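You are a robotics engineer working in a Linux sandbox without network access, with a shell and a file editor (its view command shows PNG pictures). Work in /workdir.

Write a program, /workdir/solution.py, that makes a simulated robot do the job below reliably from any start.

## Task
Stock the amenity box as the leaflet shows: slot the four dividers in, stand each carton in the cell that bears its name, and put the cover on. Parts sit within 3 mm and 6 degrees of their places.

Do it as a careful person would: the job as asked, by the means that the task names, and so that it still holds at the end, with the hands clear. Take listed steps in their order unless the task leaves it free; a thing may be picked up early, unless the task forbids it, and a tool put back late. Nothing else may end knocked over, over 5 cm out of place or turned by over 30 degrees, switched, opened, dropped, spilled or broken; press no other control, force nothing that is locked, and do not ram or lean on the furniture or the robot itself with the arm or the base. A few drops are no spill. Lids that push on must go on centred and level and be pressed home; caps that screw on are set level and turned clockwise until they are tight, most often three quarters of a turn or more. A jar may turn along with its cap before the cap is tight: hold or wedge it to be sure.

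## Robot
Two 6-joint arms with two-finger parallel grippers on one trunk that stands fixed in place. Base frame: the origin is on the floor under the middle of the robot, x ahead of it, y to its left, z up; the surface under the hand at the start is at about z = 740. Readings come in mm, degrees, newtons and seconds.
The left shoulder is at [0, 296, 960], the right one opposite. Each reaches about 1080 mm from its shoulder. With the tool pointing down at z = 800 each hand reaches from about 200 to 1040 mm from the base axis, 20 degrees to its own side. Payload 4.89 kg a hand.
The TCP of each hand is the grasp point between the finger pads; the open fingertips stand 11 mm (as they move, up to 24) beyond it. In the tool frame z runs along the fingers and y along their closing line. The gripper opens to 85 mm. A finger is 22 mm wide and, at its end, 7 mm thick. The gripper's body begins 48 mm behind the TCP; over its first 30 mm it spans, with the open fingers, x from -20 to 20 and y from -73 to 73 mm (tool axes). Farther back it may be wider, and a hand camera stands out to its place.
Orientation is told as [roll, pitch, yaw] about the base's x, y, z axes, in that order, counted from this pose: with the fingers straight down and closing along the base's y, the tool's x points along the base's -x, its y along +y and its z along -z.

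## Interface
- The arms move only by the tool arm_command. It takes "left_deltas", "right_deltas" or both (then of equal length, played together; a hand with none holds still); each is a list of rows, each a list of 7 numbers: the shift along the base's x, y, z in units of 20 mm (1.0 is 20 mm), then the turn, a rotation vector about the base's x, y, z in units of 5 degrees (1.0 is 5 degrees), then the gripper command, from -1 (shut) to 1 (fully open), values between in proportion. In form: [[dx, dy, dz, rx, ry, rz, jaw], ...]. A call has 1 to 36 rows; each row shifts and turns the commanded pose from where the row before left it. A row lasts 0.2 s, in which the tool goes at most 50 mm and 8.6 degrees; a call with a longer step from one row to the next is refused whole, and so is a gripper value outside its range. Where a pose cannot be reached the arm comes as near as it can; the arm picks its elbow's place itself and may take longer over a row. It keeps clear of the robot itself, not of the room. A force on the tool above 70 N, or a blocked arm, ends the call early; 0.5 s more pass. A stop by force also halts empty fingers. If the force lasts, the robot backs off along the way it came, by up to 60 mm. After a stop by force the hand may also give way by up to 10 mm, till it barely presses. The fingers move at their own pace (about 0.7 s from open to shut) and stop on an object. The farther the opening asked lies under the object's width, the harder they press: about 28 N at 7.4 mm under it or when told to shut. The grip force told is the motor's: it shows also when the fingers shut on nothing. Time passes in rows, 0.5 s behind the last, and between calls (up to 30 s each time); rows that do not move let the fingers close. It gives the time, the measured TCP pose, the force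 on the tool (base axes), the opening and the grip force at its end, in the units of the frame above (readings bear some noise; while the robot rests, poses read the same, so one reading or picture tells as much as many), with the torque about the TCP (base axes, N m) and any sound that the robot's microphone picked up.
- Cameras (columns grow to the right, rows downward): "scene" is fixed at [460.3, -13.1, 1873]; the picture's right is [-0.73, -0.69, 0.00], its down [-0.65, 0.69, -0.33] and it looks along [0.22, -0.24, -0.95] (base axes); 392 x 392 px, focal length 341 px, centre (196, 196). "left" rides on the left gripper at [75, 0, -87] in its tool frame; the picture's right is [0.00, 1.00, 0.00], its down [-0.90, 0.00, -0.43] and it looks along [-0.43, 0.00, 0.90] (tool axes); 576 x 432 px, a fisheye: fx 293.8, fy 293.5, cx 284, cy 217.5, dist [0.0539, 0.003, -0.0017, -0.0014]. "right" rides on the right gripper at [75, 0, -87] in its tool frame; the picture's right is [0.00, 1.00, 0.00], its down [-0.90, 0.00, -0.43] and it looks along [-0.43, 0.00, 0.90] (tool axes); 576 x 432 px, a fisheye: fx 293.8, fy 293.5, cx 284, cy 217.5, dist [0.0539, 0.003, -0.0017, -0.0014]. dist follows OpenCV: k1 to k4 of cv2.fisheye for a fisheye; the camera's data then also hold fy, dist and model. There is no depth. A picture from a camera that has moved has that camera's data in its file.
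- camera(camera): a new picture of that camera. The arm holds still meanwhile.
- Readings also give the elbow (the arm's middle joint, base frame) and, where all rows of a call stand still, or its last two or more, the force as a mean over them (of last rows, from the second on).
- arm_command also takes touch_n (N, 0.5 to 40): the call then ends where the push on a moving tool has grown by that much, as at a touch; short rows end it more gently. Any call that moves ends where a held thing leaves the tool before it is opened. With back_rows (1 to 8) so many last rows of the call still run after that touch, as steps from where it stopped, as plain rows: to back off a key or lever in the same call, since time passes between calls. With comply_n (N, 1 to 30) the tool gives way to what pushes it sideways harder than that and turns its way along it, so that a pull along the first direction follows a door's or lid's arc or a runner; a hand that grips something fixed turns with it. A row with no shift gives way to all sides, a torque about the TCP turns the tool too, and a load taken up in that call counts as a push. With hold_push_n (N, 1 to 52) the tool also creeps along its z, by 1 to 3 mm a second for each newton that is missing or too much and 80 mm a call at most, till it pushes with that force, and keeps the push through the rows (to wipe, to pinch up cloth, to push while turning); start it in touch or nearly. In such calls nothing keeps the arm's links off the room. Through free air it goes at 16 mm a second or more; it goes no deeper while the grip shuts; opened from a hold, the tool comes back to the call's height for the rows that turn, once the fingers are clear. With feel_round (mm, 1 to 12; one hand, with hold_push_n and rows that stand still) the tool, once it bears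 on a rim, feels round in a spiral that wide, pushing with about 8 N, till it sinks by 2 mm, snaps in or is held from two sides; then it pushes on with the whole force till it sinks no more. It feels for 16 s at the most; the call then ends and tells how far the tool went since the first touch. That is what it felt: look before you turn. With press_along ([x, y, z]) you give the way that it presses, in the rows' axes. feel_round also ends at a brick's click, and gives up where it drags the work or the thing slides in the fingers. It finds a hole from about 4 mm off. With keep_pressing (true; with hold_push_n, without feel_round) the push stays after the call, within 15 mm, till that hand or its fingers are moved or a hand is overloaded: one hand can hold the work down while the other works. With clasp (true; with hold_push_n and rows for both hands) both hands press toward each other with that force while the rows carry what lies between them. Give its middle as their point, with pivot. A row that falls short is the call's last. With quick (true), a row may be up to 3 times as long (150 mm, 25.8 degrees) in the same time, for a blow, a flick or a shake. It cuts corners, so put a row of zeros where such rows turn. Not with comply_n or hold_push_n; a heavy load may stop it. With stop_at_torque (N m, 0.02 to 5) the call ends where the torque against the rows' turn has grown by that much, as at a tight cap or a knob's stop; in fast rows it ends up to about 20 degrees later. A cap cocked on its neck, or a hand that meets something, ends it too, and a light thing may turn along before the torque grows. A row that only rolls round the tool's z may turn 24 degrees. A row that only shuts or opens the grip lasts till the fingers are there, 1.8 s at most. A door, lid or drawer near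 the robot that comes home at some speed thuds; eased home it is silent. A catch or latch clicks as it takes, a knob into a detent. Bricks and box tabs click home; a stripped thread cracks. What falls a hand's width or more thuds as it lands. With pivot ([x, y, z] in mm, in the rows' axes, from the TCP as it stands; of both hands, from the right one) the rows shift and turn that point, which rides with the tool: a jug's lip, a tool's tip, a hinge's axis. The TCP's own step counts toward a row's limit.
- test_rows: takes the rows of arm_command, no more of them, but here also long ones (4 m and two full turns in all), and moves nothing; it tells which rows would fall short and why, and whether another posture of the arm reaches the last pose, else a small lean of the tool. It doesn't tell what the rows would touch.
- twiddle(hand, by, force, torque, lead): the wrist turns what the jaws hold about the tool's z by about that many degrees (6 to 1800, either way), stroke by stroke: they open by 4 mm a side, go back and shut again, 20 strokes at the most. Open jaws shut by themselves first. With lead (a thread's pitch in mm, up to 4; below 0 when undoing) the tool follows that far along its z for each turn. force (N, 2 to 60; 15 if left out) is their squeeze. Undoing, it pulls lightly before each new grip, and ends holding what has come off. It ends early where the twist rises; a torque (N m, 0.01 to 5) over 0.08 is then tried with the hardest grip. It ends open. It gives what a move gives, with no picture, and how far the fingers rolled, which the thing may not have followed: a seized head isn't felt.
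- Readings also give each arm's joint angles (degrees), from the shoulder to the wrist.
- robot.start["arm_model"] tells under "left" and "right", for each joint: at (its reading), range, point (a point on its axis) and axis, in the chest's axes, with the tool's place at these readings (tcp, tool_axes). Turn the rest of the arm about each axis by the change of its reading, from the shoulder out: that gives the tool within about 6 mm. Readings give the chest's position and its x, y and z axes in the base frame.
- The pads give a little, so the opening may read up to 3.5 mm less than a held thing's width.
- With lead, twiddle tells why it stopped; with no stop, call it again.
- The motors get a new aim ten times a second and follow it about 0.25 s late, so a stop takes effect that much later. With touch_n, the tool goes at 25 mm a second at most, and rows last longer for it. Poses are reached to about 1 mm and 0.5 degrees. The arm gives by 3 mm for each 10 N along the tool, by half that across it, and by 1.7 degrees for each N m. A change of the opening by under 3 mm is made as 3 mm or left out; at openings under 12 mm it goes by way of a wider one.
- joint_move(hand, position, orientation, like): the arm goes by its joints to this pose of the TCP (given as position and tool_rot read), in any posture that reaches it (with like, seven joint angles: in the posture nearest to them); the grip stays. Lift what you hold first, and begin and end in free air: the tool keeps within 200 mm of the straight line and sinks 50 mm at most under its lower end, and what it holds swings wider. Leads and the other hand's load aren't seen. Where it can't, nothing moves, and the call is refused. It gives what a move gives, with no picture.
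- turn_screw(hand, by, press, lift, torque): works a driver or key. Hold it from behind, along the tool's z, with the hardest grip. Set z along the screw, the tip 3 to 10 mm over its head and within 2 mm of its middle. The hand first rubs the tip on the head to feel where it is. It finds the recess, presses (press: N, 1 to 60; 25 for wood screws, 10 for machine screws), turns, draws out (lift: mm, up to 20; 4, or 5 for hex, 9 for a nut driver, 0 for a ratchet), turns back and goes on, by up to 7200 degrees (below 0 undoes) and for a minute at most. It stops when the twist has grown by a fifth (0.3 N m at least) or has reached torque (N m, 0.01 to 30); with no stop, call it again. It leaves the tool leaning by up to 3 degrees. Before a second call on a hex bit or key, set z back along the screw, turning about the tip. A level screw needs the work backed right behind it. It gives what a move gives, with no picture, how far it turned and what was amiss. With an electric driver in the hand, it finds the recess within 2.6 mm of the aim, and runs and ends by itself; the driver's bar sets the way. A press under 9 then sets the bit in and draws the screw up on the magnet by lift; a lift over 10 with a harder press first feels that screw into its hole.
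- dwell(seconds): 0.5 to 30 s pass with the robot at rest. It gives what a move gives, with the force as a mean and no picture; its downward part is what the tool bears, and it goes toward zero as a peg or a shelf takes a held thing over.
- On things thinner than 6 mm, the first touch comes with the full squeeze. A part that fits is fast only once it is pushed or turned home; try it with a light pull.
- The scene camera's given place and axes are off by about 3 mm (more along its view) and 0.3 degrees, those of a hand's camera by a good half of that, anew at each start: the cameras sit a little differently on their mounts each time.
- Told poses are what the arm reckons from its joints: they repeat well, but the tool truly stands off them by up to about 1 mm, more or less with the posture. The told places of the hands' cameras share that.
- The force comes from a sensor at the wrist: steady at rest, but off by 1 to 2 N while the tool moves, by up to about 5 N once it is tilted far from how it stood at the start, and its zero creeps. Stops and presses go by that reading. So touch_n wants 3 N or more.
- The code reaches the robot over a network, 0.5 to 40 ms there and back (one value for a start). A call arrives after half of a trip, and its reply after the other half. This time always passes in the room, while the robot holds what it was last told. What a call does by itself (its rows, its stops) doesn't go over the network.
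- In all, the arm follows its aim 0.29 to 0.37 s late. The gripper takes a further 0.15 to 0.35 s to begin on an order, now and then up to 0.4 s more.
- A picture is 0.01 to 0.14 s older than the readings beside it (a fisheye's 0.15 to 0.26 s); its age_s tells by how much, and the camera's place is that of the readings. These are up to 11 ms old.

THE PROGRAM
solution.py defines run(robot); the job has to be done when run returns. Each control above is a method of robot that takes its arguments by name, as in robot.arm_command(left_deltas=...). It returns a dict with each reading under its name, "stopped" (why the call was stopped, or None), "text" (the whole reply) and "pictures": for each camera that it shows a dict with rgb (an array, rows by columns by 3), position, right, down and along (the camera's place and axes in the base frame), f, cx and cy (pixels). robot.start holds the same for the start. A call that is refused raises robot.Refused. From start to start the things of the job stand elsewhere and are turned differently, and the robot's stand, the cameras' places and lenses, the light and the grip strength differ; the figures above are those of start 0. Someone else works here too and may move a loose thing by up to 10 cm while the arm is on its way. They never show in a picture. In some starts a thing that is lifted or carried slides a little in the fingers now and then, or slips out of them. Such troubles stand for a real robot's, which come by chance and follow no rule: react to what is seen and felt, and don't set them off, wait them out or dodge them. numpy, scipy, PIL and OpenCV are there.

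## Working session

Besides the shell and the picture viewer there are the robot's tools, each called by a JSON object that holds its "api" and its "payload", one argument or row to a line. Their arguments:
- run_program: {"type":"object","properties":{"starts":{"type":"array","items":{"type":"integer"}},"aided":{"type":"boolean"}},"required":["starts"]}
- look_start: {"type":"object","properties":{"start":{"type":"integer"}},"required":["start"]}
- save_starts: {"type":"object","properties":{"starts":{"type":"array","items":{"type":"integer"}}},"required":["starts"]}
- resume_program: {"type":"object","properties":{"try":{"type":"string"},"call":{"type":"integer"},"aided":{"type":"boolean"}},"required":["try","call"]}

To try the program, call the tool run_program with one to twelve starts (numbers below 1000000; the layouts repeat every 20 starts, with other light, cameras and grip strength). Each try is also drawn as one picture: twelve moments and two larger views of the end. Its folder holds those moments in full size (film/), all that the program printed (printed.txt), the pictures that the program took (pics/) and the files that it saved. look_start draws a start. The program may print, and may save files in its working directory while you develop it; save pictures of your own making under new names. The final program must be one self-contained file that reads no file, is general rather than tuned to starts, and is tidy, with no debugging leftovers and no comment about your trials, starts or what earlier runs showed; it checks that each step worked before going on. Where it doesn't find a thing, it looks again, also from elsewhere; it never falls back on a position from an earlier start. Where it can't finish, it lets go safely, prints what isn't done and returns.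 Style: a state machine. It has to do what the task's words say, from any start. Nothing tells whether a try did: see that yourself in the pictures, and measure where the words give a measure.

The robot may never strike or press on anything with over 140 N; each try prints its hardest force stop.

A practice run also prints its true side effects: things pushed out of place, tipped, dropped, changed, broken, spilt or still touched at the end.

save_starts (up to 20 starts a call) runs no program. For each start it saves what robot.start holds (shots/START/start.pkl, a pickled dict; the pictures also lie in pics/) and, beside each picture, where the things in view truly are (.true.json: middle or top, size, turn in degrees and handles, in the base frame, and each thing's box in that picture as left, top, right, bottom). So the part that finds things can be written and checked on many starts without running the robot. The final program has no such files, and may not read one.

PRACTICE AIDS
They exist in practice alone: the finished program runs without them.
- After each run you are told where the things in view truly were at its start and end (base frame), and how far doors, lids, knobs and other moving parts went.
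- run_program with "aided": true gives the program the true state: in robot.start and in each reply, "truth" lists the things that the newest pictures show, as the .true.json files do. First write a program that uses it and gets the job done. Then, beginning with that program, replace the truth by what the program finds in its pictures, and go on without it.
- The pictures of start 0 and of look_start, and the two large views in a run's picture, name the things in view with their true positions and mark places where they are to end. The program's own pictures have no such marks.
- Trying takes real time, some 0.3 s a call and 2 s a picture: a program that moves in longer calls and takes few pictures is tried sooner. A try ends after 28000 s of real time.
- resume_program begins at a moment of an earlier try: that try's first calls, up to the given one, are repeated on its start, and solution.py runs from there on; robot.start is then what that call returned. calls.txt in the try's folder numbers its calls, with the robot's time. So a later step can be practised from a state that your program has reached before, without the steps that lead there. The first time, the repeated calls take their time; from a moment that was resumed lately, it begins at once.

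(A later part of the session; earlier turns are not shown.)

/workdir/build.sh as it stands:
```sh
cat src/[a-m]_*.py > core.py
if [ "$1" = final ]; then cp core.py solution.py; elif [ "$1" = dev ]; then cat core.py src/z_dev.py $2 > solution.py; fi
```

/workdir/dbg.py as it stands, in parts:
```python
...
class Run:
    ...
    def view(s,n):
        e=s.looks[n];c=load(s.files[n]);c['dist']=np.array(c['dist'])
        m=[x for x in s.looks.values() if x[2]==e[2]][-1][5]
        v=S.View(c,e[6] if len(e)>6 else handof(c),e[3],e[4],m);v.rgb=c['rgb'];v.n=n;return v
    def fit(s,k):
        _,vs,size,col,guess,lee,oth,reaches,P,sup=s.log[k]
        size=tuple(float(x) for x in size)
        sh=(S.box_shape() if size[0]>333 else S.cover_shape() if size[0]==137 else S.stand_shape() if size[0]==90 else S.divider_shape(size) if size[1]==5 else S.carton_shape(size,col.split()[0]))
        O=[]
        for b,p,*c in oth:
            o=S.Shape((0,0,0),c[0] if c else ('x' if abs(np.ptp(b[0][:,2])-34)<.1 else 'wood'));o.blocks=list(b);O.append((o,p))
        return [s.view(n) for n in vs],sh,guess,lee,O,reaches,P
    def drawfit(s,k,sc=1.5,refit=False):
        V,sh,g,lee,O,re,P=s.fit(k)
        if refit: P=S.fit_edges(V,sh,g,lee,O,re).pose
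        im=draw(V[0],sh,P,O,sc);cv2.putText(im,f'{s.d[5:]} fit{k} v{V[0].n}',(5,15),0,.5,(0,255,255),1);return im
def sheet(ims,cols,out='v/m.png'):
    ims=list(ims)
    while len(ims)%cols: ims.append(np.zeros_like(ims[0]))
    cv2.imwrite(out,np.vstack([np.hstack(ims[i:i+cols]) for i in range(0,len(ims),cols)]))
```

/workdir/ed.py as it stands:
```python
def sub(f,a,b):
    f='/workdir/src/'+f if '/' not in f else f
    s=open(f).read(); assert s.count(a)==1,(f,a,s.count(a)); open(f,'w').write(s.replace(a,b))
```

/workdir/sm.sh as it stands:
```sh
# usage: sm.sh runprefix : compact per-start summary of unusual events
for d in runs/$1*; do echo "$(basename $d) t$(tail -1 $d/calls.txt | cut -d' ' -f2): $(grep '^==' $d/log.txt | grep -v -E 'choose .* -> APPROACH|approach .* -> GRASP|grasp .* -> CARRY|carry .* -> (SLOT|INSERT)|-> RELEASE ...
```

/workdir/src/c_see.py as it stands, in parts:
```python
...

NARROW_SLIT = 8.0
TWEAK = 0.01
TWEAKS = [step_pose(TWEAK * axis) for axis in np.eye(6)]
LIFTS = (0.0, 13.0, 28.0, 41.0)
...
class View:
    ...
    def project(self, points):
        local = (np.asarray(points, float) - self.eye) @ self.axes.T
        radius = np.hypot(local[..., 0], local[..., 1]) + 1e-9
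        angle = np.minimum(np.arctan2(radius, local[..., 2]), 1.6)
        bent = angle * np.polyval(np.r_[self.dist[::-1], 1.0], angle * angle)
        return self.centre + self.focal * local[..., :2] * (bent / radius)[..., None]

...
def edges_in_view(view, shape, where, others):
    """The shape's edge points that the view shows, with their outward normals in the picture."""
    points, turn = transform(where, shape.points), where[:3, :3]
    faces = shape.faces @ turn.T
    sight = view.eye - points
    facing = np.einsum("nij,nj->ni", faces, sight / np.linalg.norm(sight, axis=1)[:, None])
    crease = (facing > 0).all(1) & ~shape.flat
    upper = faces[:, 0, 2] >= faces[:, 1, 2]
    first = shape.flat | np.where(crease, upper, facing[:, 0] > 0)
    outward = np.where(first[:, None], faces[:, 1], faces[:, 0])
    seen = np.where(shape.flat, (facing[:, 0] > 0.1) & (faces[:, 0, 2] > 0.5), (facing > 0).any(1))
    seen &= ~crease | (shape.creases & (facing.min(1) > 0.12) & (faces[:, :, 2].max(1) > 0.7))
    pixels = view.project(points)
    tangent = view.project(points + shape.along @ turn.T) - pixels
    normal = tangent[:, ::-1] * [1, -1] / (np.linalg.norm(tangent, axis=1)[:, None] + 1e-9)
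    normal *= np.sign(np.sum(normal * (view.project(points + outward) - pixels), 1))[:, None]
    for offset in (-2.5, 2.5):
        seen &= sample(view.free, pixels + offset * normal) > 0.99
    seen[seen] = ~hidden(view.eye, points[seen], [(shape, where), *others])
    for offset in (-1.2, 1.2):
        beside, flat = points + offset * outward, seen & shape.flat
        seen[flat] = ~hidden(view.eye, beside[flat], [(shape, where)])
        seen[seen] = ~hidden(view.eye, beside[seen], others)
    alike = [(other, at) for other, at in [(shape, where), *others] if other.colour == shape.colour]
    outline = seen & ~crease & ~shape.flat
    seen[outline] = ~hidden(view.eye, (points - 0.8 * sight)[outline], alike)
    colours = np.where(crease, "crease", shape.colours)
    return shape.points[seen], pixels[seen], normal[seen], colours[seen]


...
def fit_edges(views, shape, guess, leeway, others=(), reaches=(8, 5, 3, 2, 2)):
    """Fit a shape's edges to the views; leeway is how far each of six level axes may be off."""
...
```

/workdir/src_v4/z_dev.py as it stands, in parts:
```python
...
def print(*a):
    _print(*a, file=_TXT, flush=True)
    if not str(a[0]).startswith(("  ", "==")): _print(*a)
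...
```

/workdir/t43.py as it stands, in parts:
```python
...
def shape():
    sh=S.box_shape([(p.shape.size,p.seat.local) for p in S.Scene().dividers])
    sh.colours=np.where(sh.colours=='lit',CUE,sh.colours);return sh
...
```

```bash
cd /workdir && sh build.sh dev; sh sm.sh 031; for s in 43 49; do grep -v "fit#" runs/031_start$s/log.txt | sed -n '/test_drop sewing/,/test_skip/p' | awk '/-> CHECK/{skip=1} /on_check/{skip=0;next} !skip' | sed -E 's/truth .*(\(\[[-0-9., ]+\], [-0-9.]+, [0-9]+\))\]/truth \1/' | cut -c1-160 | head -64; echo ------; done
```

```text
031_start43 t966.0:  == test_drop cotton buds share 0.88 roll 0>DROPPED; dropped cotton buds>SEARCH; search cotton buds>CHOOSE; == test_drop dental kit share 1.0 roll 0>DROPPED; dropped dental kit>SEARCH; search dental kit>CHOOSE; == test_drop sewing kit share 0.88 roll 0>DROPPED; dropped sewing kit>SEARCH; search sewing kit>CHOOSE; check dental kit>SEARCH; search dental kit>CHOOSE; approach sewing kit>SEARCH; search sewing kit>CHOOSE; approach sewing kit>SEARCH; search sewing kit>CHOOSE; approach sewing kit>SEARCH; search sewing kit>CHOOSE; approach sewing kit>SEARCH; search sewing kit>CHOOSE; choose sewing kit>FINISH; == test_skip sewing kit>FAILED; check dental kit>SEARCH; search dental kit>CHOOSE; choose sewing kit>FINISH; == test_skip sewing kit>FAILED; == test_drop cover share 1.0 roll 0>DROPPED; dropped cover>SEARCH; search cover>CHOOSE; grasp cover>SET_DOWN; set_down cover>CHOOSE; check dental kit>SEARCH; search dental kit>CHOOSE; choose sewing kit>FINISH; == test_skip sewing kit>FAILED; choose cover>FINISH; 
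031_start49 t1086.0:  == test_drop cotton buds share 0.88 roll 0>DROPPED; dropped cotton buds>SEARCH; search cotton buds>CHOOSE; == test_drop dental kit share 0.94 roll 0>DROPPED; dropped dental kit>SEARCH; search dental kit>CHOOSE; approach ear plugs>SEARCH; search ear plugs>CHOOSE; == test_drop sewing kit share 0.88 roll 0>DROPPED; dropped sewing kit>SEARCH; search sewing kit>CHOOSE; approach sewing kit>SEARCH; search sewing kit>CHOOSE; approach sewing kit>SEARCH; search sewing kit>CHOOSE; approach sewing kit>SEARCH; search sewing kit>CHOOSE; approach sewing kit>SEARCH; search sewing kit>CHOOSE; choose sewing kit>FINISH; == test_skip sewing kit>FAILED; choose sewing kit>FINISH; == test_skip sewing kit>FAILED; == test_drop cover share 0.88 roll 0>DROPPED; dropped cover>SEARCH; search cover>CHOOSE; grasp cover>SET_DOWN; set_down cover>CHOOSE; choose sewing kit>FINISH; == test_skip sewing kit>FAILED; choose cover>FINISH; 
== test_drop sewing kit carton share 0.88 roll 0 -> DROPPED
  r n5  -> 538.4 -212.1 877.9 88.7 0.2 0.3 F[0.7, 0.0, -0.5] T[0.0, 0.11, 0.0] w52.0 g0.1 t548.2 
== on_dropped sewing kit carton -> SEARCH
  r n18  -> 529.3 -212.2 940.5 0.4 -0.2 0.0 F[0.6, 0.0, 0.1] T[0.01, 0.09, 0.0] w84.8 g0.1 t552.5 
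  truth ([534.0, -260.0, 767.0], -175.0, 90)
  look 67
  r n7  -> 468.8 -122.3 940.7 0.3 -0.0 0.2 F[1.0, -0.3, -0.4] T[0.06, 0.15, 0.0] w84.8 g0.0 t554.5 
  truth ([534.0, -260.0, 767.0], -175.0, 90)
  look 68
  r n9  -> 469.2 -301.9 940.7 0.3 -0.0 0.2 F[0.1, 0.1, -0.2] T[0.0, 0.04, 0.02] w84.8 g0.0 t557.0 
  truth ([534.0, -260.0, 767.0], -175.0, 90)
  look 69
  r n9  -> 609.2 -212.1 940.7 0.3 -0.0 0.2 F[0.1, 0.1, -0.4] T[-0.01, 0.04, 0.01] w84.8 g0.0 t559.4 
  truth ([534.0, -260.0, 767.0], -175.0, 90)
  look 70
  discover sewing kit carton v[67, 68, 69, 70] False 
  find_fallen sewing kit carton v[67, 68, 69, 70] True 535.7 -277.8 767.2 -17.1 89.6 -112.8
  judge sewing kit carton False [107.8, 15.2, 19.7, 72.9, 90.1] at 534.0 -260.9 767.2 -17.1 89.6 -112.8
== on_search sewing kit carton -> CHOOSE
  r n18  -> 577.1 -50.3 940.4 -0.2 0.0 0.3 F[0.5, -0.1, -0.5] T[0.04, 0.07, 0.0] w84.8 g0.1 t609.1 
  truth ([534.0, -260.0, 767.0], -175.0, 90)
  look 75
  r n7  -> 517.4 39.6 940.7 -0.1 0.0 0.3 F[0.8, -0.1, 0.0] T[0.04, 0.13, 0.01] w84.8 g0.0 t611.2 
  truth ([534.0, -260.0, 767.0], -175.0, 90)
  look 76
  r n10  -> 517.1 -140.7 940.4 -0.2 0.0 0.3 F[0.6, 0.3, 0.3] T[-0.04, 0.11, 0.01] w84.8 g0.0 t613.9 
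  truth ([534.0, -260.0, 767.0], -175.0, 90)
  look 77
  r n9  -> 657.9 -50.5 940.6 -0.2 0.0 0.3 F[0.5, -0.4, 0.1] T[0.07, 0.07, 0.02] w84.8 g0.0 t616.4 
  truth ([534.0, -260.0, 767.0], -175.0, 90)
  look 78
  discover dental kit carton v[75, 76, 77, 78] True 587.7 -50.9 747.5 89.8 0.0 0.0
  judge dental kit carton True [1.5, 0.5, 0.0, 0.3, 0.0] at 587.7 -50.9 764.5 89.8 0.0 0.0
== on_search dental kit carton -> CHOOSE
== on_choose sewing kit carton -> APPROACH
  plan (0.0, 'right', 0.0, -45.0, 0.0, 10.0, 7.0, 0.0, 0.0)
  r n11  -> 530.9 -230.8 830.2 95.3 45.2 -0.4 F[2.7, 0.5, 1.2] T[0.14, 0.32, -0.24] w36.4 g0.1 t632.4 
  truth ([534.0, -260.0, 767.0], -175.0, 90)
  look 82
== on_approach sewing kit carton -> SEARCH
  r n20  -> 525.2 -277.1 940.3 -0.1 0.0 0.1 F[0.2, 0.0, -0.2] T[0.0, 0.04, 0.01] w85.1 g0.1 t637.2 
  truth ([534.0, -260.0, 767.0], -175.0, 90)
  look 83
  r n7  -> 465.7 -187.1 940.0 -0.1 0.0 0.1 F[0.7, -0.2, -0.1] T[0.03, 0.12, 0.02] w85.1 g0.0 t639.3 
  truth ([534.0, -260.0, 767.0], -175.0, 90)
  look 84
  r n10  -> 464.6 -366.8 940.6 -0.1 0.0 0.1 F[0.8, 0.3, 0.0] T[-0.04, 0.13, 0.0] w85.1 g0.1 t641.9 
  truth ([534.0, -260.0, 767.0], -175.0, 90)
  look 85
  r n9  -> 605.8 -276.8 940.6 -0.1 0.0 0.1 F[0.5, -0.2, 0.0] T[0.03, 0.07, 0.01] w85.1 g0.0 t644.4 
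  truth ([534.0, -260.0, 767.0], -175.0, 90)
  look 86
  discover sewing kit carton v[83, 84, 85, 86] False 
  find_fallen sewing kit carton v[83, 84, 85, 86] True 535.8 -277.7 766.5 44.2 89.5 -51.2
  judge sewing kit carton False [107.8, 15.4, 19.0, 45.8, 89.7] at 534.2 -260.7 766.6 44.2 89.5 -51.2
== on_search sewing kit carton -> CHOOSE
== on_choose sewing kit carton -> APPROACH
  plan (0.0, 'right', 0.0, -45.0, 0.0, 10.0, 7.0, 0.0, 0.0)
  r n20  -> 530.5 -230.7 828.5 94.7 45.0 -0.5 F[3.0, 0.9, 1.1] T[0.1, 0.34, -0.3] w35.6 g0.1 t668.4 
  truth ([534.0, -260.0, 767.0], -175.0, 90)
  look 87
== on_approach sewing kit carton -> SEARCH
  r n20  -> 525.6 -276.5 939.1 0.1 0.0 0.1 F[0.7, 0.1, -0.4] T[-0.02, 0.11, 0.0] w85.1 g0.1 t673.3 
  truth ([534.0, -260.0, 767.0], -175.0, 90)
------
== test_drop sewing kit carton share 0.88 roll 0 -> DROPPED
  r n5  -> 589.4 -153.2 878.7 -79.2 -0.3 0.4 F[0.1, -0.1, 0.0] T[-0.01, 0.02, -0.01] w52.1 g0.1 t665.8 
== on_dropped sewing kit carton -> SEARCH
  r n16  -> 580.3 -153.0 940.5 -0.0 -0.3 0.2 F[0.1, -0.2, 0.3] T[0.03, 0.02, 0.0] w84.8 g0.1 t669.8 
  truth ([601.0, -202.0, 767.0], -1.0, 90)
  look 81
  r n7  -> 519.6 -62.7 940.7 -0.1 -0.3 0.2 F[-0.1, 0.1, 0.4] T[-0.02, -0.02, 0.01] w84.8 g0.0 t672.0 
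  truth ([601.0, -202.0, 767.0], -1.0, 90)
  look 82
  r n10  -> 520.4 -242.9 940.7 -0.1 -0.3 0.2 F[-0.5, 0.5, 0.2] T[-0.07, -0.06, -0.01] w84.8 g0.0 t674.7 
  truth ([601.0, -202.0, 767.0], -1.0, 90)
  look 83
  r n9  -> 659.7 -153.0 940.8 -0.1 -0.3 0.2 F[-0.4, -0.5, 0.3] T[0.06, -0.07, 0.0] w84.8 g0.1 t677.3 
  truth ([601.0, -202.0, 767.0], -1.0, 90)
  look 84
  discover sewing kit carton v[81, 82, 83, 84] False 
  find_fallen sewing kit carton v[81, 82, 83, 84] True 601.0 -218.0 767.5 55.3 89.3 -35.8
  judge sewing kit carton False [108.0, 0.7, 20.0, 36.7, 89.5] at 600.7 -201.0 767.6 55.3 89.3 -35.8
== on_search sewing kit carton -> CHOOSE
== on_choose sewing kit carton -> APPROACH
  plan (0.0, 'right', 0.0, -45.0, 0.0, 10.0, 7.0, 0.0, 180.0)
  r n11  -> 600.2 -171.6 829.4 90.4 44.7 -1.0 F[0.2, 2.2, -0.7] T[-0.29, 0.01, -0.01] w36.5 g0.1 t741.8 
  truth ([601.0, -202.0, 767.0], -1.0, 90)
  look 93
== on_approach sewing kit carton -> SEARCH
  r n20  -> 592.0 -217.3 940.3 -0.2 0.2 0.0 F[0.0, 0.2, -0.1] T[-0.03, 0.01, 0.0] w85.3 g0.1 t746.7 
  truth ([601.0, -202.0, 767.0], -1.0, 90)
  look 94
  r n7  -> 531.8 -127.4 940.2 -0.2 0.2 0.0 F[-0.1, 0.2, 0.4] T[-0.04, -0.03, 0.0] w85.3 g0.2 t748.9 
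  truth ([601.0, -202.0, 767.0], -1.0, 90)
  look 95
  r n10  -> 531.5 -307.6 939.8 -0.2 0.2 -0.1 F[-0.2, 0.2, 0.2] T[-0.03, -0.01, 0.03] w85.3 g0.0 t751.7 
  truth ([601.0, -202.0, 767.0], -1.0, 90)
  look 96
  r n9  -> 671.5 -217.7 940.1 -0.2 0.2 0.0 F[-0.3, -0.2, 0.7] T[0.02, -0.05, -0.01] w85.3 g0.1 t754.3 
  truth ([601.0, -202.0, 767.0], -1.0, 90)
  look 97
  discover sewing kit carton v[94, 95, 96, 97] False 
  find_fallen sewing kit carton v[94, 95, 96, 97] True 601.0 -218.0 767.0 9.5 89.7 -81.2
  judge sewing kit carton False [108.5, 0.5, 19.5, 82.5, 90.0] at 600.8 -201.0 767.0 9.5 89.7 -81.2
== on_search sewing kit carton -> CHOOSE
== on_choose sewing kit carton -> APPROACH
  plan (0.0, 'right', 0.0, -45.0, 0.0, 10.0, 7.0, 0.0, 180.0)
  r n20  -> 600.1 -171.5 830.0 90.1 45.2 -0.9 F[0.4, 1.7, -0.2] T[-0.19, 0.04, -0.03] w35.6 g0.0 t775.6 
  truth ([601.0, -202.0, 767.0], -1.0, 90)
  look 98
== on_approach sewing kit carton -> SEARCH
  r n20  -> 591.6 -217.1 940.4 -0.0 0.3 -0.2 F[0.1, 0.0, -0.1] T[0.02, 0.0, -0.01] w85.3 g0.0 t780.6 
  truth ([601.0, -202.0, 767.0], -1.0, 90)
  look 99
  r n7  -> 531.5 -127.9 940.3 -0.0 0.3 -0.2 F[-0.1, -0.2, 0.2] T[0.02, -0.02, 0.0] w85.3 g0.0 t782.8 
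  truth ([601.0, -202.0, 767.0], -1.0, 90)
  look 100
  r n10  -> 531.6 -307.7 939.9 -0.0 0.3 -0.2 F[-0.1, 0.6, -0.1] T[-0.09, -0.02, 0.01] w85.3 g0.0 t785.6 
  truth ([601.0, -202.0, 767.0], -1.0, 90)
  look 101
  r n9  -> 671.4 -217.6 940.5 -0.0 0.3 -0.2 F[-0.1, 0.1, 0.5] T[-0.04, -0.02, 0.0] w85.3 g0.0 t788.2 
  truth ([601.0, -202.0, 767.0], -1.0, 90)
  look 102
  discover sewing kit carton v[99, 100, 101, 102] False 
  find_fallen sewing kit carton v[99, 100, 101, 102] True 600.9 -218.0 767.3 78.1 89.1 -13.3
  judge sewing kit carton False [107.9, 0.6, 19.8, 14.0, 89.2] at 600.5 -201.0 767.5 78.1 89.1 -13.3
== on_search sewing kit carton -> CHOOSE
== on_choose sewing kit carton -> APPROACH
------
```

```bash
cd /workdir && grep -A7 "look 82$" runs/031_start43/log.txt | cut -c1-170; grep -A7 "look 93$" runs/031_start49/log.txt | cut -c1-170; python - <<'EOF'
from dbg import *
ims=[]
for r,n in (('031_start43',82),('031_start49',93)):
    R=Run(r);k=[k for k,e in enumerate(R.log) if e[0]=='fit' and e[1]==[n]][0]
    ims.append(R.drawfit(k,1.2))
sheet(ims,2)
EOF
```

```text
  look 82
  fit#548 v[82] 55 yellow lit/yellow sup 0.55 n46 at 536.2 -277.7 767.1 -16.6 89.6 -111.8 d [0.1, -0.6, 0.1, 0.5, -0.0, -0.0] sx 0.22
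  fit#549 v[82] 55 yellow lit/yellow sup 0.55 n46 at 536.2 -277.7 767.1 -16.6 89.6 -111.8 d [0.1, -0.6, 0.1, 0.5, -0.0, -0.0] sx 0.22
  fit#550 v[82] 55 yellow lit/yellow sup 0.24 n20 at 535.6 -269.5 767.3 -16.8 89.6 -112.4 d [-0.1, 2.8, 0.0, 0.1, -0.0, -0.0] sx 1.19
  fit#551 v[82] 55 yellow lit/yellow sup 0.43 n36 at 536.9 -285.9 767.3 -18.2 89.6 -113.2 d [-0.0, -3.9, 0.2, 0.8, 0.0, 0.0] sx 0.33
  fit#552 v[82] 55 yellow lit/yellow sup 0.56 n47 at 536.3 -277.7 767.1 -16.6 89.6 -111.8 d [0.1, 7.7, 3.5, 0.4, 0.0, -0.0] sx 0.23
  fit#553 v[82] 55 yellow lit/yellow sup 0.07 n5 at 526.8 -278.6 767.1 -16.0 89.6 -111.8 d [0.1, 0.6, -3.3, -0.2, -0.0, -0.0] sx 1.47
== on_approach sewing kit carton -> SEARCH
  look 93
  fit#632 v[93] 55 yellow lit/yellow sup 0.52 n44 at 601.1 -218.3 767.3 55.1 89.3 -35.7 d [0.1, -0.1, -0.3, 0.4, -0.0, -0.0] sx 0.23
  fit#633 v[93] 55 yellow lit/yellow sup 0.52 n44 at 601.1 -218.3 767.3 55.1 89.3 -35.7 d [0.1, -0.1, -0.3, 0.4, -0.0, -0.0] sx 0.23
  fit#634 v[93] 55 yellow lit/yellow sup 0.00 n0 at 593.6 -212.8 767.5 55.3 89.3 -35.8 d [0.0, 0.0, -0.0, 0.0, -0.0, -0.0] sx 3.00
  fit#635 v[93] 55 yellow lit/yellow sup 0.20 n17 at 605.0 -226.7 767.5 55.9 89.3 -35.9 d [-0.1, 3.5, -3.6, -0.7, -0.0, 0.0] sx 0.64
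  fit#636 v[93] 55 yellow lit/yellow sup 0.25 n21 at 601.0 -210.7 767.6 54.7 89.3 -36.2 d [-0.1, 5.1, -0.0, 0.2, 0.0, -0.0] sx 2.44
  fit#637 v[93] 55 yellow lit/yellow sup 0.20 n17 at 598.1 -226.8 767.5 54.6 89.3 -35.9 d [-0.0, -2.1, -1.5, 0.7, 0.0, -0.0] sx 0.62
== on_approach sewing kit carton -> SEARCH
```

View /workdir/v/m.png

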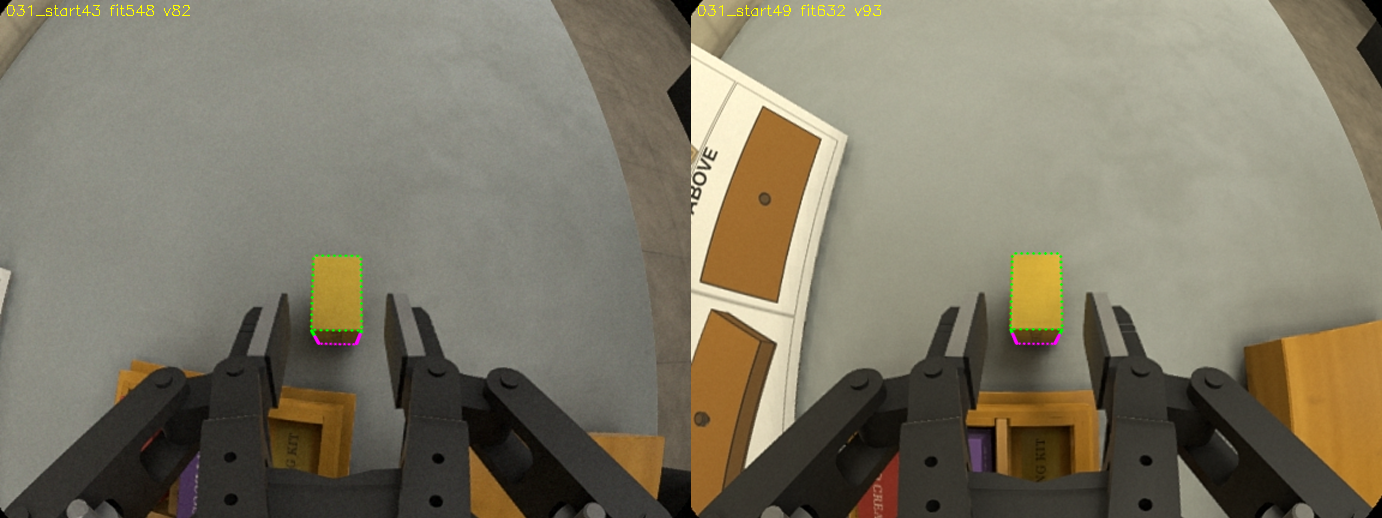

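```bash
cd /workdir && python - <<'EOF'
from ed import sub
sub('c_see.py', """    faces = shape.faces @ turn.T
    sight = view.eye - points
    facing = np.einsum("nij,nj->ni", faces, sight / np.linalg.norm(sight, axis=1)[:, None])
""", """    faces, along = shape.faces @ turn.T, shape.along @ turn.T
    sight = view.eye - points
    ray = sight / np.linalg.norm(sight, axis=1)[:, None]
    facing = np.einsum("nij,nj->ni", faces, ray)
""")
sub('c_see.py', """    pixels = view.project(points)
    tangent = view.project(points + shape.along @ turn.T) - pixels
""", """    seen &= np.abs(np.sum(along * ray, axis=1)) < END_ON
    pixels = view.project(points)
    tangent = view.project(points + along) - pixels
""")
sub('c_see.py', "NARROW_SLIT = 8.0\n", "NARROW_SLIT = 8.0\nEND_ON = 0.968\n")
EOF
sh build.sh dev; python - <<'EOF'
from dbg import *
for r,n in (('031_start43',82),('031_start49',93)):
    R=Run(r);k=[k for k,e in enumerate(R.log) if e[0]=='fit' and e[1]==[n]][0]
    V,sh,g,lee,O,re,P=R.fit(k);f=S.fit_edges(V,sh,g,lee,O,re);print(f.support,f.count,f.spread.round(2))
EOF
grep -n "test_drop cover" -A40 runs/031_start43/log.txt | grep -v "fit#\|n[0-9]* " | cut -c1-150 | head -20; sh mkdrop.sh "12" "0,1,2,3,12,13" "0.88" "0"
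```

```text
0.8095238095238095 34 [0.23 0.22 0.59 0.15 0.15 0.68]
0.8095238095238095 34 [0.25 0.26 0.62 0.15 0.15 0.67]
1045:== test_drop cover share 1.0 roll 0 -> DROPPED
1047-== on_dropped cover -> SEARCH
1049-  truth [([588.0, -49.0, 755.0], -90.0, 0), ([587.0, -49.0, 778.0], -90.0, 0)]
1050-  look 116
1052-  truth [([588.0, -49.0, 755.0], -90.0, 0), ([587.0, -49.0, 778.0], -90.0, 0)]
1053-  look 117
1055-  truth [([588.0, -49.0, 755.0], -90.0, 0), ([587.0, -49.0, 778.0], -90.0, 0)]
1056-  look 118
1058-  truth [([588.0, -49.0, 755.0], -90.0, 0), ([587.0, -49.0, 778.0], -90.0, 0)]
1059-  look 119
1066-  discover cover v[116, 117, 118, 119] True 587.0 -49.8 747.5 0.0 0.0 0.0
1068-  judge cover False [0.3, 0.7, 0.0, 0.3, 0.0] at 587.0 -49.8 767.5 0.0 0.0 0.0
1069-== on_search cover -> CHOOSE
1070-== on_choose cover -> APPROACH
1073-  truth [([588.0, -49.0, 755.0], -90.0, 0), ([587.0, -49.0, 778.0], -90.0, 0)]
1074-  look 120
1078-  truth [([588.0, -49.0, 755.0], -90.0, 0), ([587.0, -49.0, 778.0], -90.0, 0)]
1079-  look 121
1081-== on_approach cover -> GRASP
```

{"api": "run_program", "payload": {
  "starts": [43,49],
  "aided": true
}}

```text
start 43: the program ran to its end; ended at 328 s after 161 calls; force stops 0; side effects: none; picture: runs/032_start43/film.png
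truly, at the start (base frame, mm): amenity box middle [590.0, -50.0, 755.0], turned -90.0 degrees; long divider middle [500.0, 302.0, 756.0], turned -2.0 degrees; short divider middle [497.0, 218.0, 756.0], turned -2.0 degrees; long divider middle [498.0, 260.0, 756.0], turned -2.0 degrees; short divider middle [496.0, 177.0, 756.0], turned -2.0 degrees; shower cap carton middle [627.0, -250.0, 757.0], turned -9.0 degrees; cotton buds carton middle [360.0, -480.0, 757.0], turned 4.0 degrees; shoe sponge carton middle [394.0, -389.0, 757.0], turned -76.0 degrees; dental kit carton middle [404.0, -278.0, 757.0], turned -6.0 degrees; dental kit carton middle [722.0, -143.0, 757.0], turned 86.0 degrees; comb carton middle [553.0, -367.0, 757.0], turned 33.0 degrees; sewing kit carton middle [438.0, -519.0, 757.0], turned -103.0 degrees; ear plugs carton middle [743.0, -288.0, 757.0], turned 2.0 degrees; hand cream carton middle [732.0, -474.0, 757.0], turned 49.0 degrees; bamboo cover middle [422.0, -31.0, 771.0], turned -95.0 degrees; divider stand middle [498.0, 239.0, 746.0], turned -92.0 degrees
truly, at the end (base frame, mm): amenity box middle [588.0, -49.0, 755.0], turned -90.0 degrees; long divider middle [569.0, -49.0, 758.0], turned -90.0 degrees; short divider middle [589.0, -136.0, 758.0], turned 1.0 degrees; long divider middle [606.0, -49.0, 758.0], turned -90.0 degrees; short divider middle [588.0, 38.0, 758.0], turned 0.0 degrees; shower cap carton middle [627.0, -250.0, 757.0], turned -9.0 degrees; cotton buds carton middle [360.0, -480.0, 757.0], turned 4.0 degrees; shoe sponge carton middle [394.0, -389.0, 757.0], turned -76.0 degrees; dental kit carton middle [404.0, -278.0, 757.0], turned -6.0 degrees; dental kit carton middle [722.0, -143.0, 757.0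], turned 86.0 degrees; comb carton middle [553.0, -367.0, 757.0], turned 33.0 degrees; ear plugs carton middle [743.0, -288.0, 757.0], turned 2.0 degrees; hand cream carton middle [732.0, -474.0, 757.0], turned 49.0 degrees; bamboo cover middle [588.0, -50.0, 778.0], turned -90.0 degrees; divider stand middle [498.0, 239.0, 746.0], turned -92.0 degrees
The box is stocked and covered.

start 49: the program ran to its end; ended at 669 s after 278 calls; force stops 0; side effects: none; picture: runs/032_start49/film.png
truly, at the start (base frame, mm): amenity box middle [633.0, 8.0, 755.0], turned -88.0 degrees; long divider middle [583.0, 364.0, 756.0], turned -3.0 degrees; short divider middle [578.0, 280.0, 756.0], turned -3.0 degrees; long divider middle [581.0, 322.0, 756.0], turned -3.0 degrees; short divider middle [576.0, 238.0, 756.0], turned -3.0 degrees; shower cap carton middle [467.0, -331.0, 757.0], turned -72.0 degrees; cotton buds carton middle [383.0, -314.0, 757.0], turned 153.0 degrees; shoe sponge carton middle [421.0, -423.0, 757.0], turned 31.0 degrees; dental kit carton middle [543.0, -282.0, 757.0], turned -89.0 degrees; dental kit carton middle [685.0, -349.0, 757.0], turned -69.0 degrees; comb carton middle [599.0, -281.0, 757.0], turned -85.0 degrees; sewing kit carton middle [538.0, -456.0, 757.0], turned 160.0 degrees; ear plugs carton middle [507.0, -151.0, 757.0], turned -102.0 degrees; hand cream carton middle [423.0, -484.0, 757.0], turned 168.0 degrees; bamboo cover middle [395.0, -16.0, 771.0], turned -87.0 degrees; divider stand middle [579.0, 301.0, 746.0], turned -93.0 degrees
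truly, at the end (base frame, mm): amenity box middle [632.0, 12.0, 755.0], turned -88.0 degrees; long divider middle [613.0, 11.0, 758.0], turned -88.0 degrees; short divider middle [578.0, 280.0, 756.0], turned -3.0 degrees; long divider middle [651.0, 13.0, 758.0], turned -88.0 degrees; short divider middle [576.0, 238.0, 756.0], turned -3.0 degrees; shower cap carton middle [467.0, -331.0, 757.0], turned -72.0 degrees; cotton buds carton middle [383.0, -314.0, 757.0], turned 153.0 degrees; shoe sponge carton middle [421.0, -423.0, 757.0], turned 31.0 degrees; dental kit carton middle [543.0, -282.0, 757.0], turned -89.0 degrees; dental kit carton middle [685.0, -349.0, 757.0], turned -69.0 degrees; comb carton middle [599.0, -282.0, 757.0], turned -85.0 degrees; sewing kit carton middle [599.0, -109.0, 764.0], turned 92.0 degrees; ear plugs carton middle [507.0, -151.0, 757.0], turned -102.0 degrees; hand cream carton middle [423.0, -484.0, 757.0], turned 168.0 degrees; bamboo cover middle [632.0, 12.0, 778.0], turned -88.0 degrees; divider stand middle [579.0, 301.0, 746.0], turned -93.0 degrees
The box is stocked and covered.
```

```bash
cd /workdir && sh build.sh dev; sh sm.sh 032; sed -n '/on_choose first short/,/test_skip/p' runs/032_start49/log.txt | cut -c1-170 | head -70
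```

```text
032_start43 t327.7:  == test_drop sewing kit share 0.88 roll 0>DROPPED; dropped sewing kit>SEARCH; search sewing kit>CHOOSE; grasp sewing kit>SET_DOWN; set_down sewing kit>CHOOSE; choose cover>FINISH; 
032_start49 t668.6:  approach 1short>NUDGE; nudge 1short>SEARCH; search 1short>CHOOSE; approach 1short>NUDGE; nudge 1short>SEARCH; search 1short>CHOOSE; approach 1short>NUDGE; nudge 1short>SEARCH; search 1short>CHOOSE; approach 1short>NUDGE; nudge 1short>SEARCH; search 1short>CHOOSE; approach 1short>NUDGE; nudge 1short>SEARCH; search 1short>CHOOSE; choose 1short>FINISH; == test_skip 1short>FAILED; grasp 2short>SEARCH; search 2short>CHOOSE; approach 2short>SEARCH; search 2short>CHOOSE; approach 2short>SEARCH; search 2short>CHOOSE; approach 2short>SEARCH; search 2short>FINISH; == test_skip 2short>FAILED; == test_drop sewing kit share 0.88 roll 0>DROPPED; dropped sewing kit>SEARCH; search sewing kit>CHOOSE; grasp sewing kit>SET_DOWN; set_down sewing kit>CHOOSE; carry cover>SET_DOWN; set_down cover>SEARCH; search >CHOOSE; choose cover>FINISH; 
== on_choose first short divider -> APPROACH
  plan None
== on_approach first short divider -> NUDGE
  plan None
  plan None
  plan None
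  plan None
== on_nudge first short divider -> SEARCH
  l n18  -> 567.7 299.9 940.4 0.0 0.0 0.1 F[0.5, -0.5, -0.3] T[0.06, 0.06, 0.01] w85.3 g0.0 t120.9 
  truth [([632.0, 12.0, 755.0], -88.0, 0), ([578.0, 280.0, 756.0], -3.0, 0), ([576.0, 238.0, 756.0], -3.0, 0)]
  look 12
  l n7  -> 508.1 390.1 940.4 0.0 0.1 0.0 F[0.2, -0.5, -0.1] T[0.06, 0.02, 0.01] w85.3 g0.0 t123.0 
  truth [([632.0, 12.0, 755.0], -88.0, 0), ([578.0, 280.0, 756.0], -3.0, 0), ([576.0, 238.0, 756.0], -3.0, 0)]
  look 13
  l n9  -> 507.8 210.2 940.4 0.0 0.0 0.1 F[0.1, 0.3, -0.1] T[-0.06, 0.02, 0.01] w85.3 g0.0 t125.6 
  truth [([632.0, 12.0, 755.0], -88.0, 0), ([578.0, 280.0, 756.0], -3.0, 0), ([576.0, 238.0, 756.0], -3.0, 0)]
  look 14
  l n9  -> 648.5 300.0 940.0 0.0 0.0 0.1 F[-0.6, -0.7, -0.2] T[0.09, -0.1, 0.01] w85.3 g0.1 t128.2 
  truth [([632.0, 12.0, 755.0], -88.0, 0), ([578.0, 280.0, 756.0], -3.0, 0), ([576.0, 238.0, 756.0], -3.0, 0)]
  look 15
  discover stand v[12, 13, 14, 15] True 577.6 300.9 740.0 -3.6 0.0 0.0
== on_search first short divider -> CHOOSE
== on_choose first short divider -> APPROACH
  plan None
== on_approach first short divider -> NUDGE
  plan None
  plan None
  plan None
  plan None
== on_nudge first short divider -> SEARCH
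  l n6  -> 567.4 300.5 940.1 0.0 0.0 0.1 F[0.5, -1.0, -0.3] T[0.16, 0.07, 0.01] w85.3 g0.1 t131.8 
  truth [([632.0, 12.0, 755.0], -88.0, 0), ([578.0, 280.0, 756.0], -3.0, 0), ([576.0, 238.0, 756.0], -3.0, 0)]
  look 16
  l n7  -> 507.5 390.8 940.2 0.0 0.1 0.0 F[0.2, -0.7, -0.6] T[0.09, 0.02, 0.01] w85.3 g0.1 t134.0 
  truth [([632.0, 12.0, 755.0], -88.0, 0), ([578.0, 280.0, 756.0], -3.0, 0), ([576.0, 238.0, 756.0], -3.0, 0)]
  look 17
  l n9  -> 507.1 210.4 940.5 0.0 0.0 0.1 F[0.0, 0.0, 0.1] T[-0.01, 0.01, 0.02] w85.3 g0.0 t136.6 
  truth [([632.0, 12.0, 755.0], -88.0, 0), ([578.0, 280.0, 756.0], -3.0, 0), ([576.0, 238.0, 756.0], -3.0, 0)]
  look 18
  l n9  -> 646.9 300.5 940.2 0.0 0.0 0.1 F[-0.5, -0.5, -0.3] T[0.07, -0.07, 0.01] w85.3 g0.0 t139.2 
  truth [([632.0, 12.0, 755.0], -88.0, 0), ([578.0, 280.0, 756.0], -3.0, 0), ([576.0, 238.0, 756.0], -3.0, 0)]
  look 19
  discover stand v[16, 17, 18, 19] True 577.6 301.0 740.0 -3.6 0.0 0.0
== on_search first short divider -> CHOOSE
== on_choose first short divider -> APPROACH
  plan None
== on_approach first short divider -> NUDGE
  plan None
  plan None
  plan None
  plan None
== on_nudge first short divider -> SEARCH
  l n6  -> 567.2 301.3 939.9 0.0 0.0 0.1 F[0.3, -0.3, 0.0] T[0.04, 0.04, 0.01] w85.3 g0.1 t142.8 
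  truth [([632.0, 12.0, 755.0], -88.0, 0), ([578.0, 280.0, 756.0], -3.0, 0), ([576.0, 238.0, 756.0], -3.0, 0)]
  look 20
  l n7  -> 507.4 390.7 940.0 0.0 0.1 0.0 F[0.4, -0.5, 0.4] T[0.07, 0.05, 0.0] w85.3 g0.1 t145.0 
  truth [([632.0, 12.0, 755.0], -88.0, 0), ([578.0, 280.0, 756.0], -3.0, 0), ([576.0, 238.0, 756.0], -3.0, 0)]
  look 21
  l n9  -> 507.3 210.6 940.0 0.0 0.0 0.1 F[0.4, 0.0, -0.1] T[0.0, 0.07, 0.01] w85.3 g0.0 t147.6 
  truth [([632.0, 12.0, 755.0], -88.0, 0), ([578.0, 280.0, 756.0], -3.0, 0), ([576.0, 238.0, 756.0], -3.0, 0)]
  look 22
  l n9  -> 647.1 300.7 940.4 0.0 0.0 0.1 F[-0.1, -0.4, -0.2] T[0.05, -0.03, 0.01] w85.3 g0.1 t150.2 
  truth [([632.0, 12.0, 755.0], -88.0, 0), ([578.0, 280.0, 756.0], -3.0, 0), ([576.0, 238.0, 756.0], -3.0, 0)]
  look 23
  discover stand v[20, 21, 22, 23] True 577.7 300.8 740.0 -3.5 0.0 0.0
== on_search first short divider -> CHOOSE
== on_choose first short divider -> APPROACH
  plan None
== on_approach first short divider -> NUDGE
  plan None
```

```bash
cd /workdir && sed -n '1,/on_choose first short/p' runs/032_start49/log.txt | grep -v "^  [lr] n\|truth" | cut -c1-170 | head -70
```

```text
  look 0
  look 1
  fit#4 v[0] 22 black sup 0.89 n41 at 447.5 250.4 1080.3 -0.1 0.1 0.1 d [-2.3, 0.1, 0.1, 0.0, -0.0, -0.0] sx 0.17
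  fit#5 v[1] 22 black sup 0.96 n44 at 678.0 199.5 1099.7 -0.0 -14.9 -0.1 d [-2.2, 0.1, 0.0, 0.0, -0.0, -0.0] sx 0.20
  look 2
  look 3
  fit#10 v[2] 22 black sup 1.00 n46 at 447.9 -348.7 1081.6 0.1 -0.0 -0.0 d [-1.7, 1.3, 1.6, -0.0, -0.0, 0.0] sx 0.17
  fit#11 v[3] 22 black sup 0.96 n44 at 698.2 -348.8 1091.1 0.0 -14.9 0.1 d [-1.7, 1.3, 1.7, -0.0, -0.0, 0.0] sx 0.22
  discover box v[0, 1, 2, 3] True 629.3 9.5 740.0 -88.3 0.0 0.0
  discover stand v[0, 1, 2, 3] True 576.8 300.9 740.0 -3.5 0.0 0.0
  discover cover v[0, 1, 2, 3] True 392.2 -15.3 740.0 3.4 0.0 0.0
  discover shoe sponge carton v[0, 1, 2, 3] True 420.4 -422.7 740.0 31.8 0.0 0.0
  discover cotton buds carton v[0, 1, 2, 3] True 621.0 138.5 747.5 91.0 0.0 0.0
  discover shower cap carton v[0, 1, 2, 3] True 466.2 -330.5 740.0 107.4 0.0 0.0
  discover comb carton v[0, 1, 2, 3] True 597.7 -279.9 740.0 95.2 0.0 0.0
  discover dental kit carton v[0, 1, 2, 3] True 683.1 -347.3 740.0 110.8 0.0 0.0
  discover dental kit carton v[0, 1, 2, 3] True 541.3 -281.5 740.0 91.3 0.0 0.0
  discover hand cream carton v[0, 1, 2, 3] True 422.3 -483.9 740.0 167.9 0.0 0.0
  discover ear plugs carton v[0, 1, 2, 3] True 504.5 -149.8 740.0 77.6 0.0 0.0
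  discover sewing kit carton v[0, 1, 2, 3] True 537.3 -455.9 740.0 158.9 0.0 0.0
== on_survey  -> CHOOSE
    leaflet 748.0 -120.0 740.0 1.0 0.0 0.0
    box 629.3 9.5 740.0 -88.3 0.0 0.0
    stand 576.8 300.9 740.0 -3.5 0.0 0.0
    shoe sponge carton 420.4 -422.7 740.0 31.8 0.0 0.0
    cotton buds carton 621.0 138.5 747.5 91.0 0.0 0.0
    shower cap carton 466.2 -330.5 740.0 107.4 0.0 0.0
    comb carton 597.7 -279.9 740.0 95.2 0.0 0.0
    dental kit carton 683.1 -347.3 740.0 110.8 0.0 0.0
    dental kit carton 541.3 -281.5 740.0 91.3 0.0 0.0
    hand cream carton 422.3 -483.9 740.0 167.9 0.0 0.0
    ear plugs carton 504.5 -149.8 740.0 77.6 0.0 0.0
    sewing kit carton 537.3 -455.9 740.0 158.9 0.0 0.0
    cover 392.2 -15.3 740.0 3.4 0.0 0.0
== on_choose first long divider -> APPROACH
  plan (0.0, 'left', -70.0, 0.0, 0.0, 10.0, 7.0, 0.0, 0.0)
  look 4
  fit#14 v[4] 90 wood sup 0.93 n74 at 578.5 300.7 739.0 -3.5 0.0 0.0 d [1.7, -0.0, -1.0, 0.0, 0.0, 0.0] sx 0.27
  plan (0.0, 'left', -70.0, 0.0, 0.0, 10.0, 7.0, 0.0, 0.0)
  look 5
  fit#17 v[5] 90 wood sup 0.92 n60 at 578.7 300.7 738.9 -3.6 0.0 0.0 d [0.2, 0.0, -1.1, 0.0, 0.0, -0.1] sx 0.26
== on_approach first long divider -> GRASP
== on_grasp first long divider -> CARRY
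  look 6
  held True at 628.5 30.6 810.6 -88.1 -0.0 -0.2 d [1.3, 0.3, -0.0, -0.0, -0.0, 0.0]
  fit#37 v[6] 334 wood sup 0.91 n301 at 631.1 9.5 740.0 -88.4 0.0 -0.0 d [-0.0, 1.8, -0.0, -0.0, 0.0, -0.2] sx 0.09
== on_carry first long divider -> SLOT
== on_slot first long divider -> RELEASE
== on_release first long divider -> CHECK
  look 7
  fit#40 v[7] 334 wood sup 0.90 n497 at 631.0 11.8 739.7 -88.3 0.3 -0.1 d [-2.3, -0.1, -0.3, -0.1, 0.3, 0.1] sx 0.08
  fit#41 v[7] 334 wood sup 0.90 n497 at 631.0 11.8 739.7 -88.3 0.3 -0.1 d [-2.3, -0.1, -0.3, -0.1, 0.3, 0.1] sx 0.08
  fit#42 v[7] 311 wood lit sup 0.86 n166 at 649.3 12.4 747.5 -88.3 -0.0 0.0 d [-0.0, -0.2, 0.0, 0.0, -0.0, -0.0] sx 3.00
  judge first long divider True [0.0, 0.2, 0.0, 0.0, 0.0] at 649.3 12.4 758.5 -88.3 0.0 0.0
== on_check first long divider -> CHOOSE
== on_choose second long divider -> APPROACH
  plan (0.0, 'left', -70.0, 0.0, 0.0, 10.0, 7.0, 0.0, 0.0)
  look 8
  fit#45 v[8] 90 wood sup 0.83 n71 at 578.0 300.5 739.5 -3.7 0.0 0.0 d [-0.6, -0.2, -0.5, 0.0, 0.0, -0.1] sx 0.27
  fit#46 v[8] 90 wood sup 0.83 n71 at 578.0 300.5 739.5 -3.7 0.0 0.0 d [-0.6, -0.2, -0.5, 0.0, 0.0, -0.1] sx 0.27
  fit#47 v[8] 90 wood sup 0.86 n48 at 578.5 309.8 739.8 -3.7 0.0 -0.0 d [-0.8, -0.0, -0.2, -0.0, 0.0, -0.1] sx 0.40
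  fit#48 v[8] 90 wood sup 0.83 n71 at 578.1 300.4 739.4 -3.7 0.0 0.0 d [-0.6, 8.6, -0.6, 0.0, 0.0, -0.1] sx 0.27
  fit#49 v[8] 90 wood sup 0.25 n21 at 586.9 300.1 739.9 -4.3 0.0 0.0 d [-0.8, -0.2, -0.1, 0.0, 0.0, -0.7] sx 1.06
  fit#50 v[8] 90 wood sup 0.80 n70 at 578.0 300.6 739.6 -3.7 0.0 0.0 d [8.3, -0.2, -0.4, 0.0, 0.0, -0.1] sx 0.27
  plan (0.0, 'left', -70.0, 0.0, 0.0, 10.0, 7.0, 0.0, 0.0)
  look 9
  fit#53 v[9] 90 wood sup 0.95 n57 at 578.2 300.3 739.5 -3.4 0.0 -0.0 d [0.1, -0.3, -0.5, -0.0, 0.0, 0.3] sx 0.46
== on_approach second long divider -> GRASP
== on_grasp second long divider -> CARRY
  look 10
```

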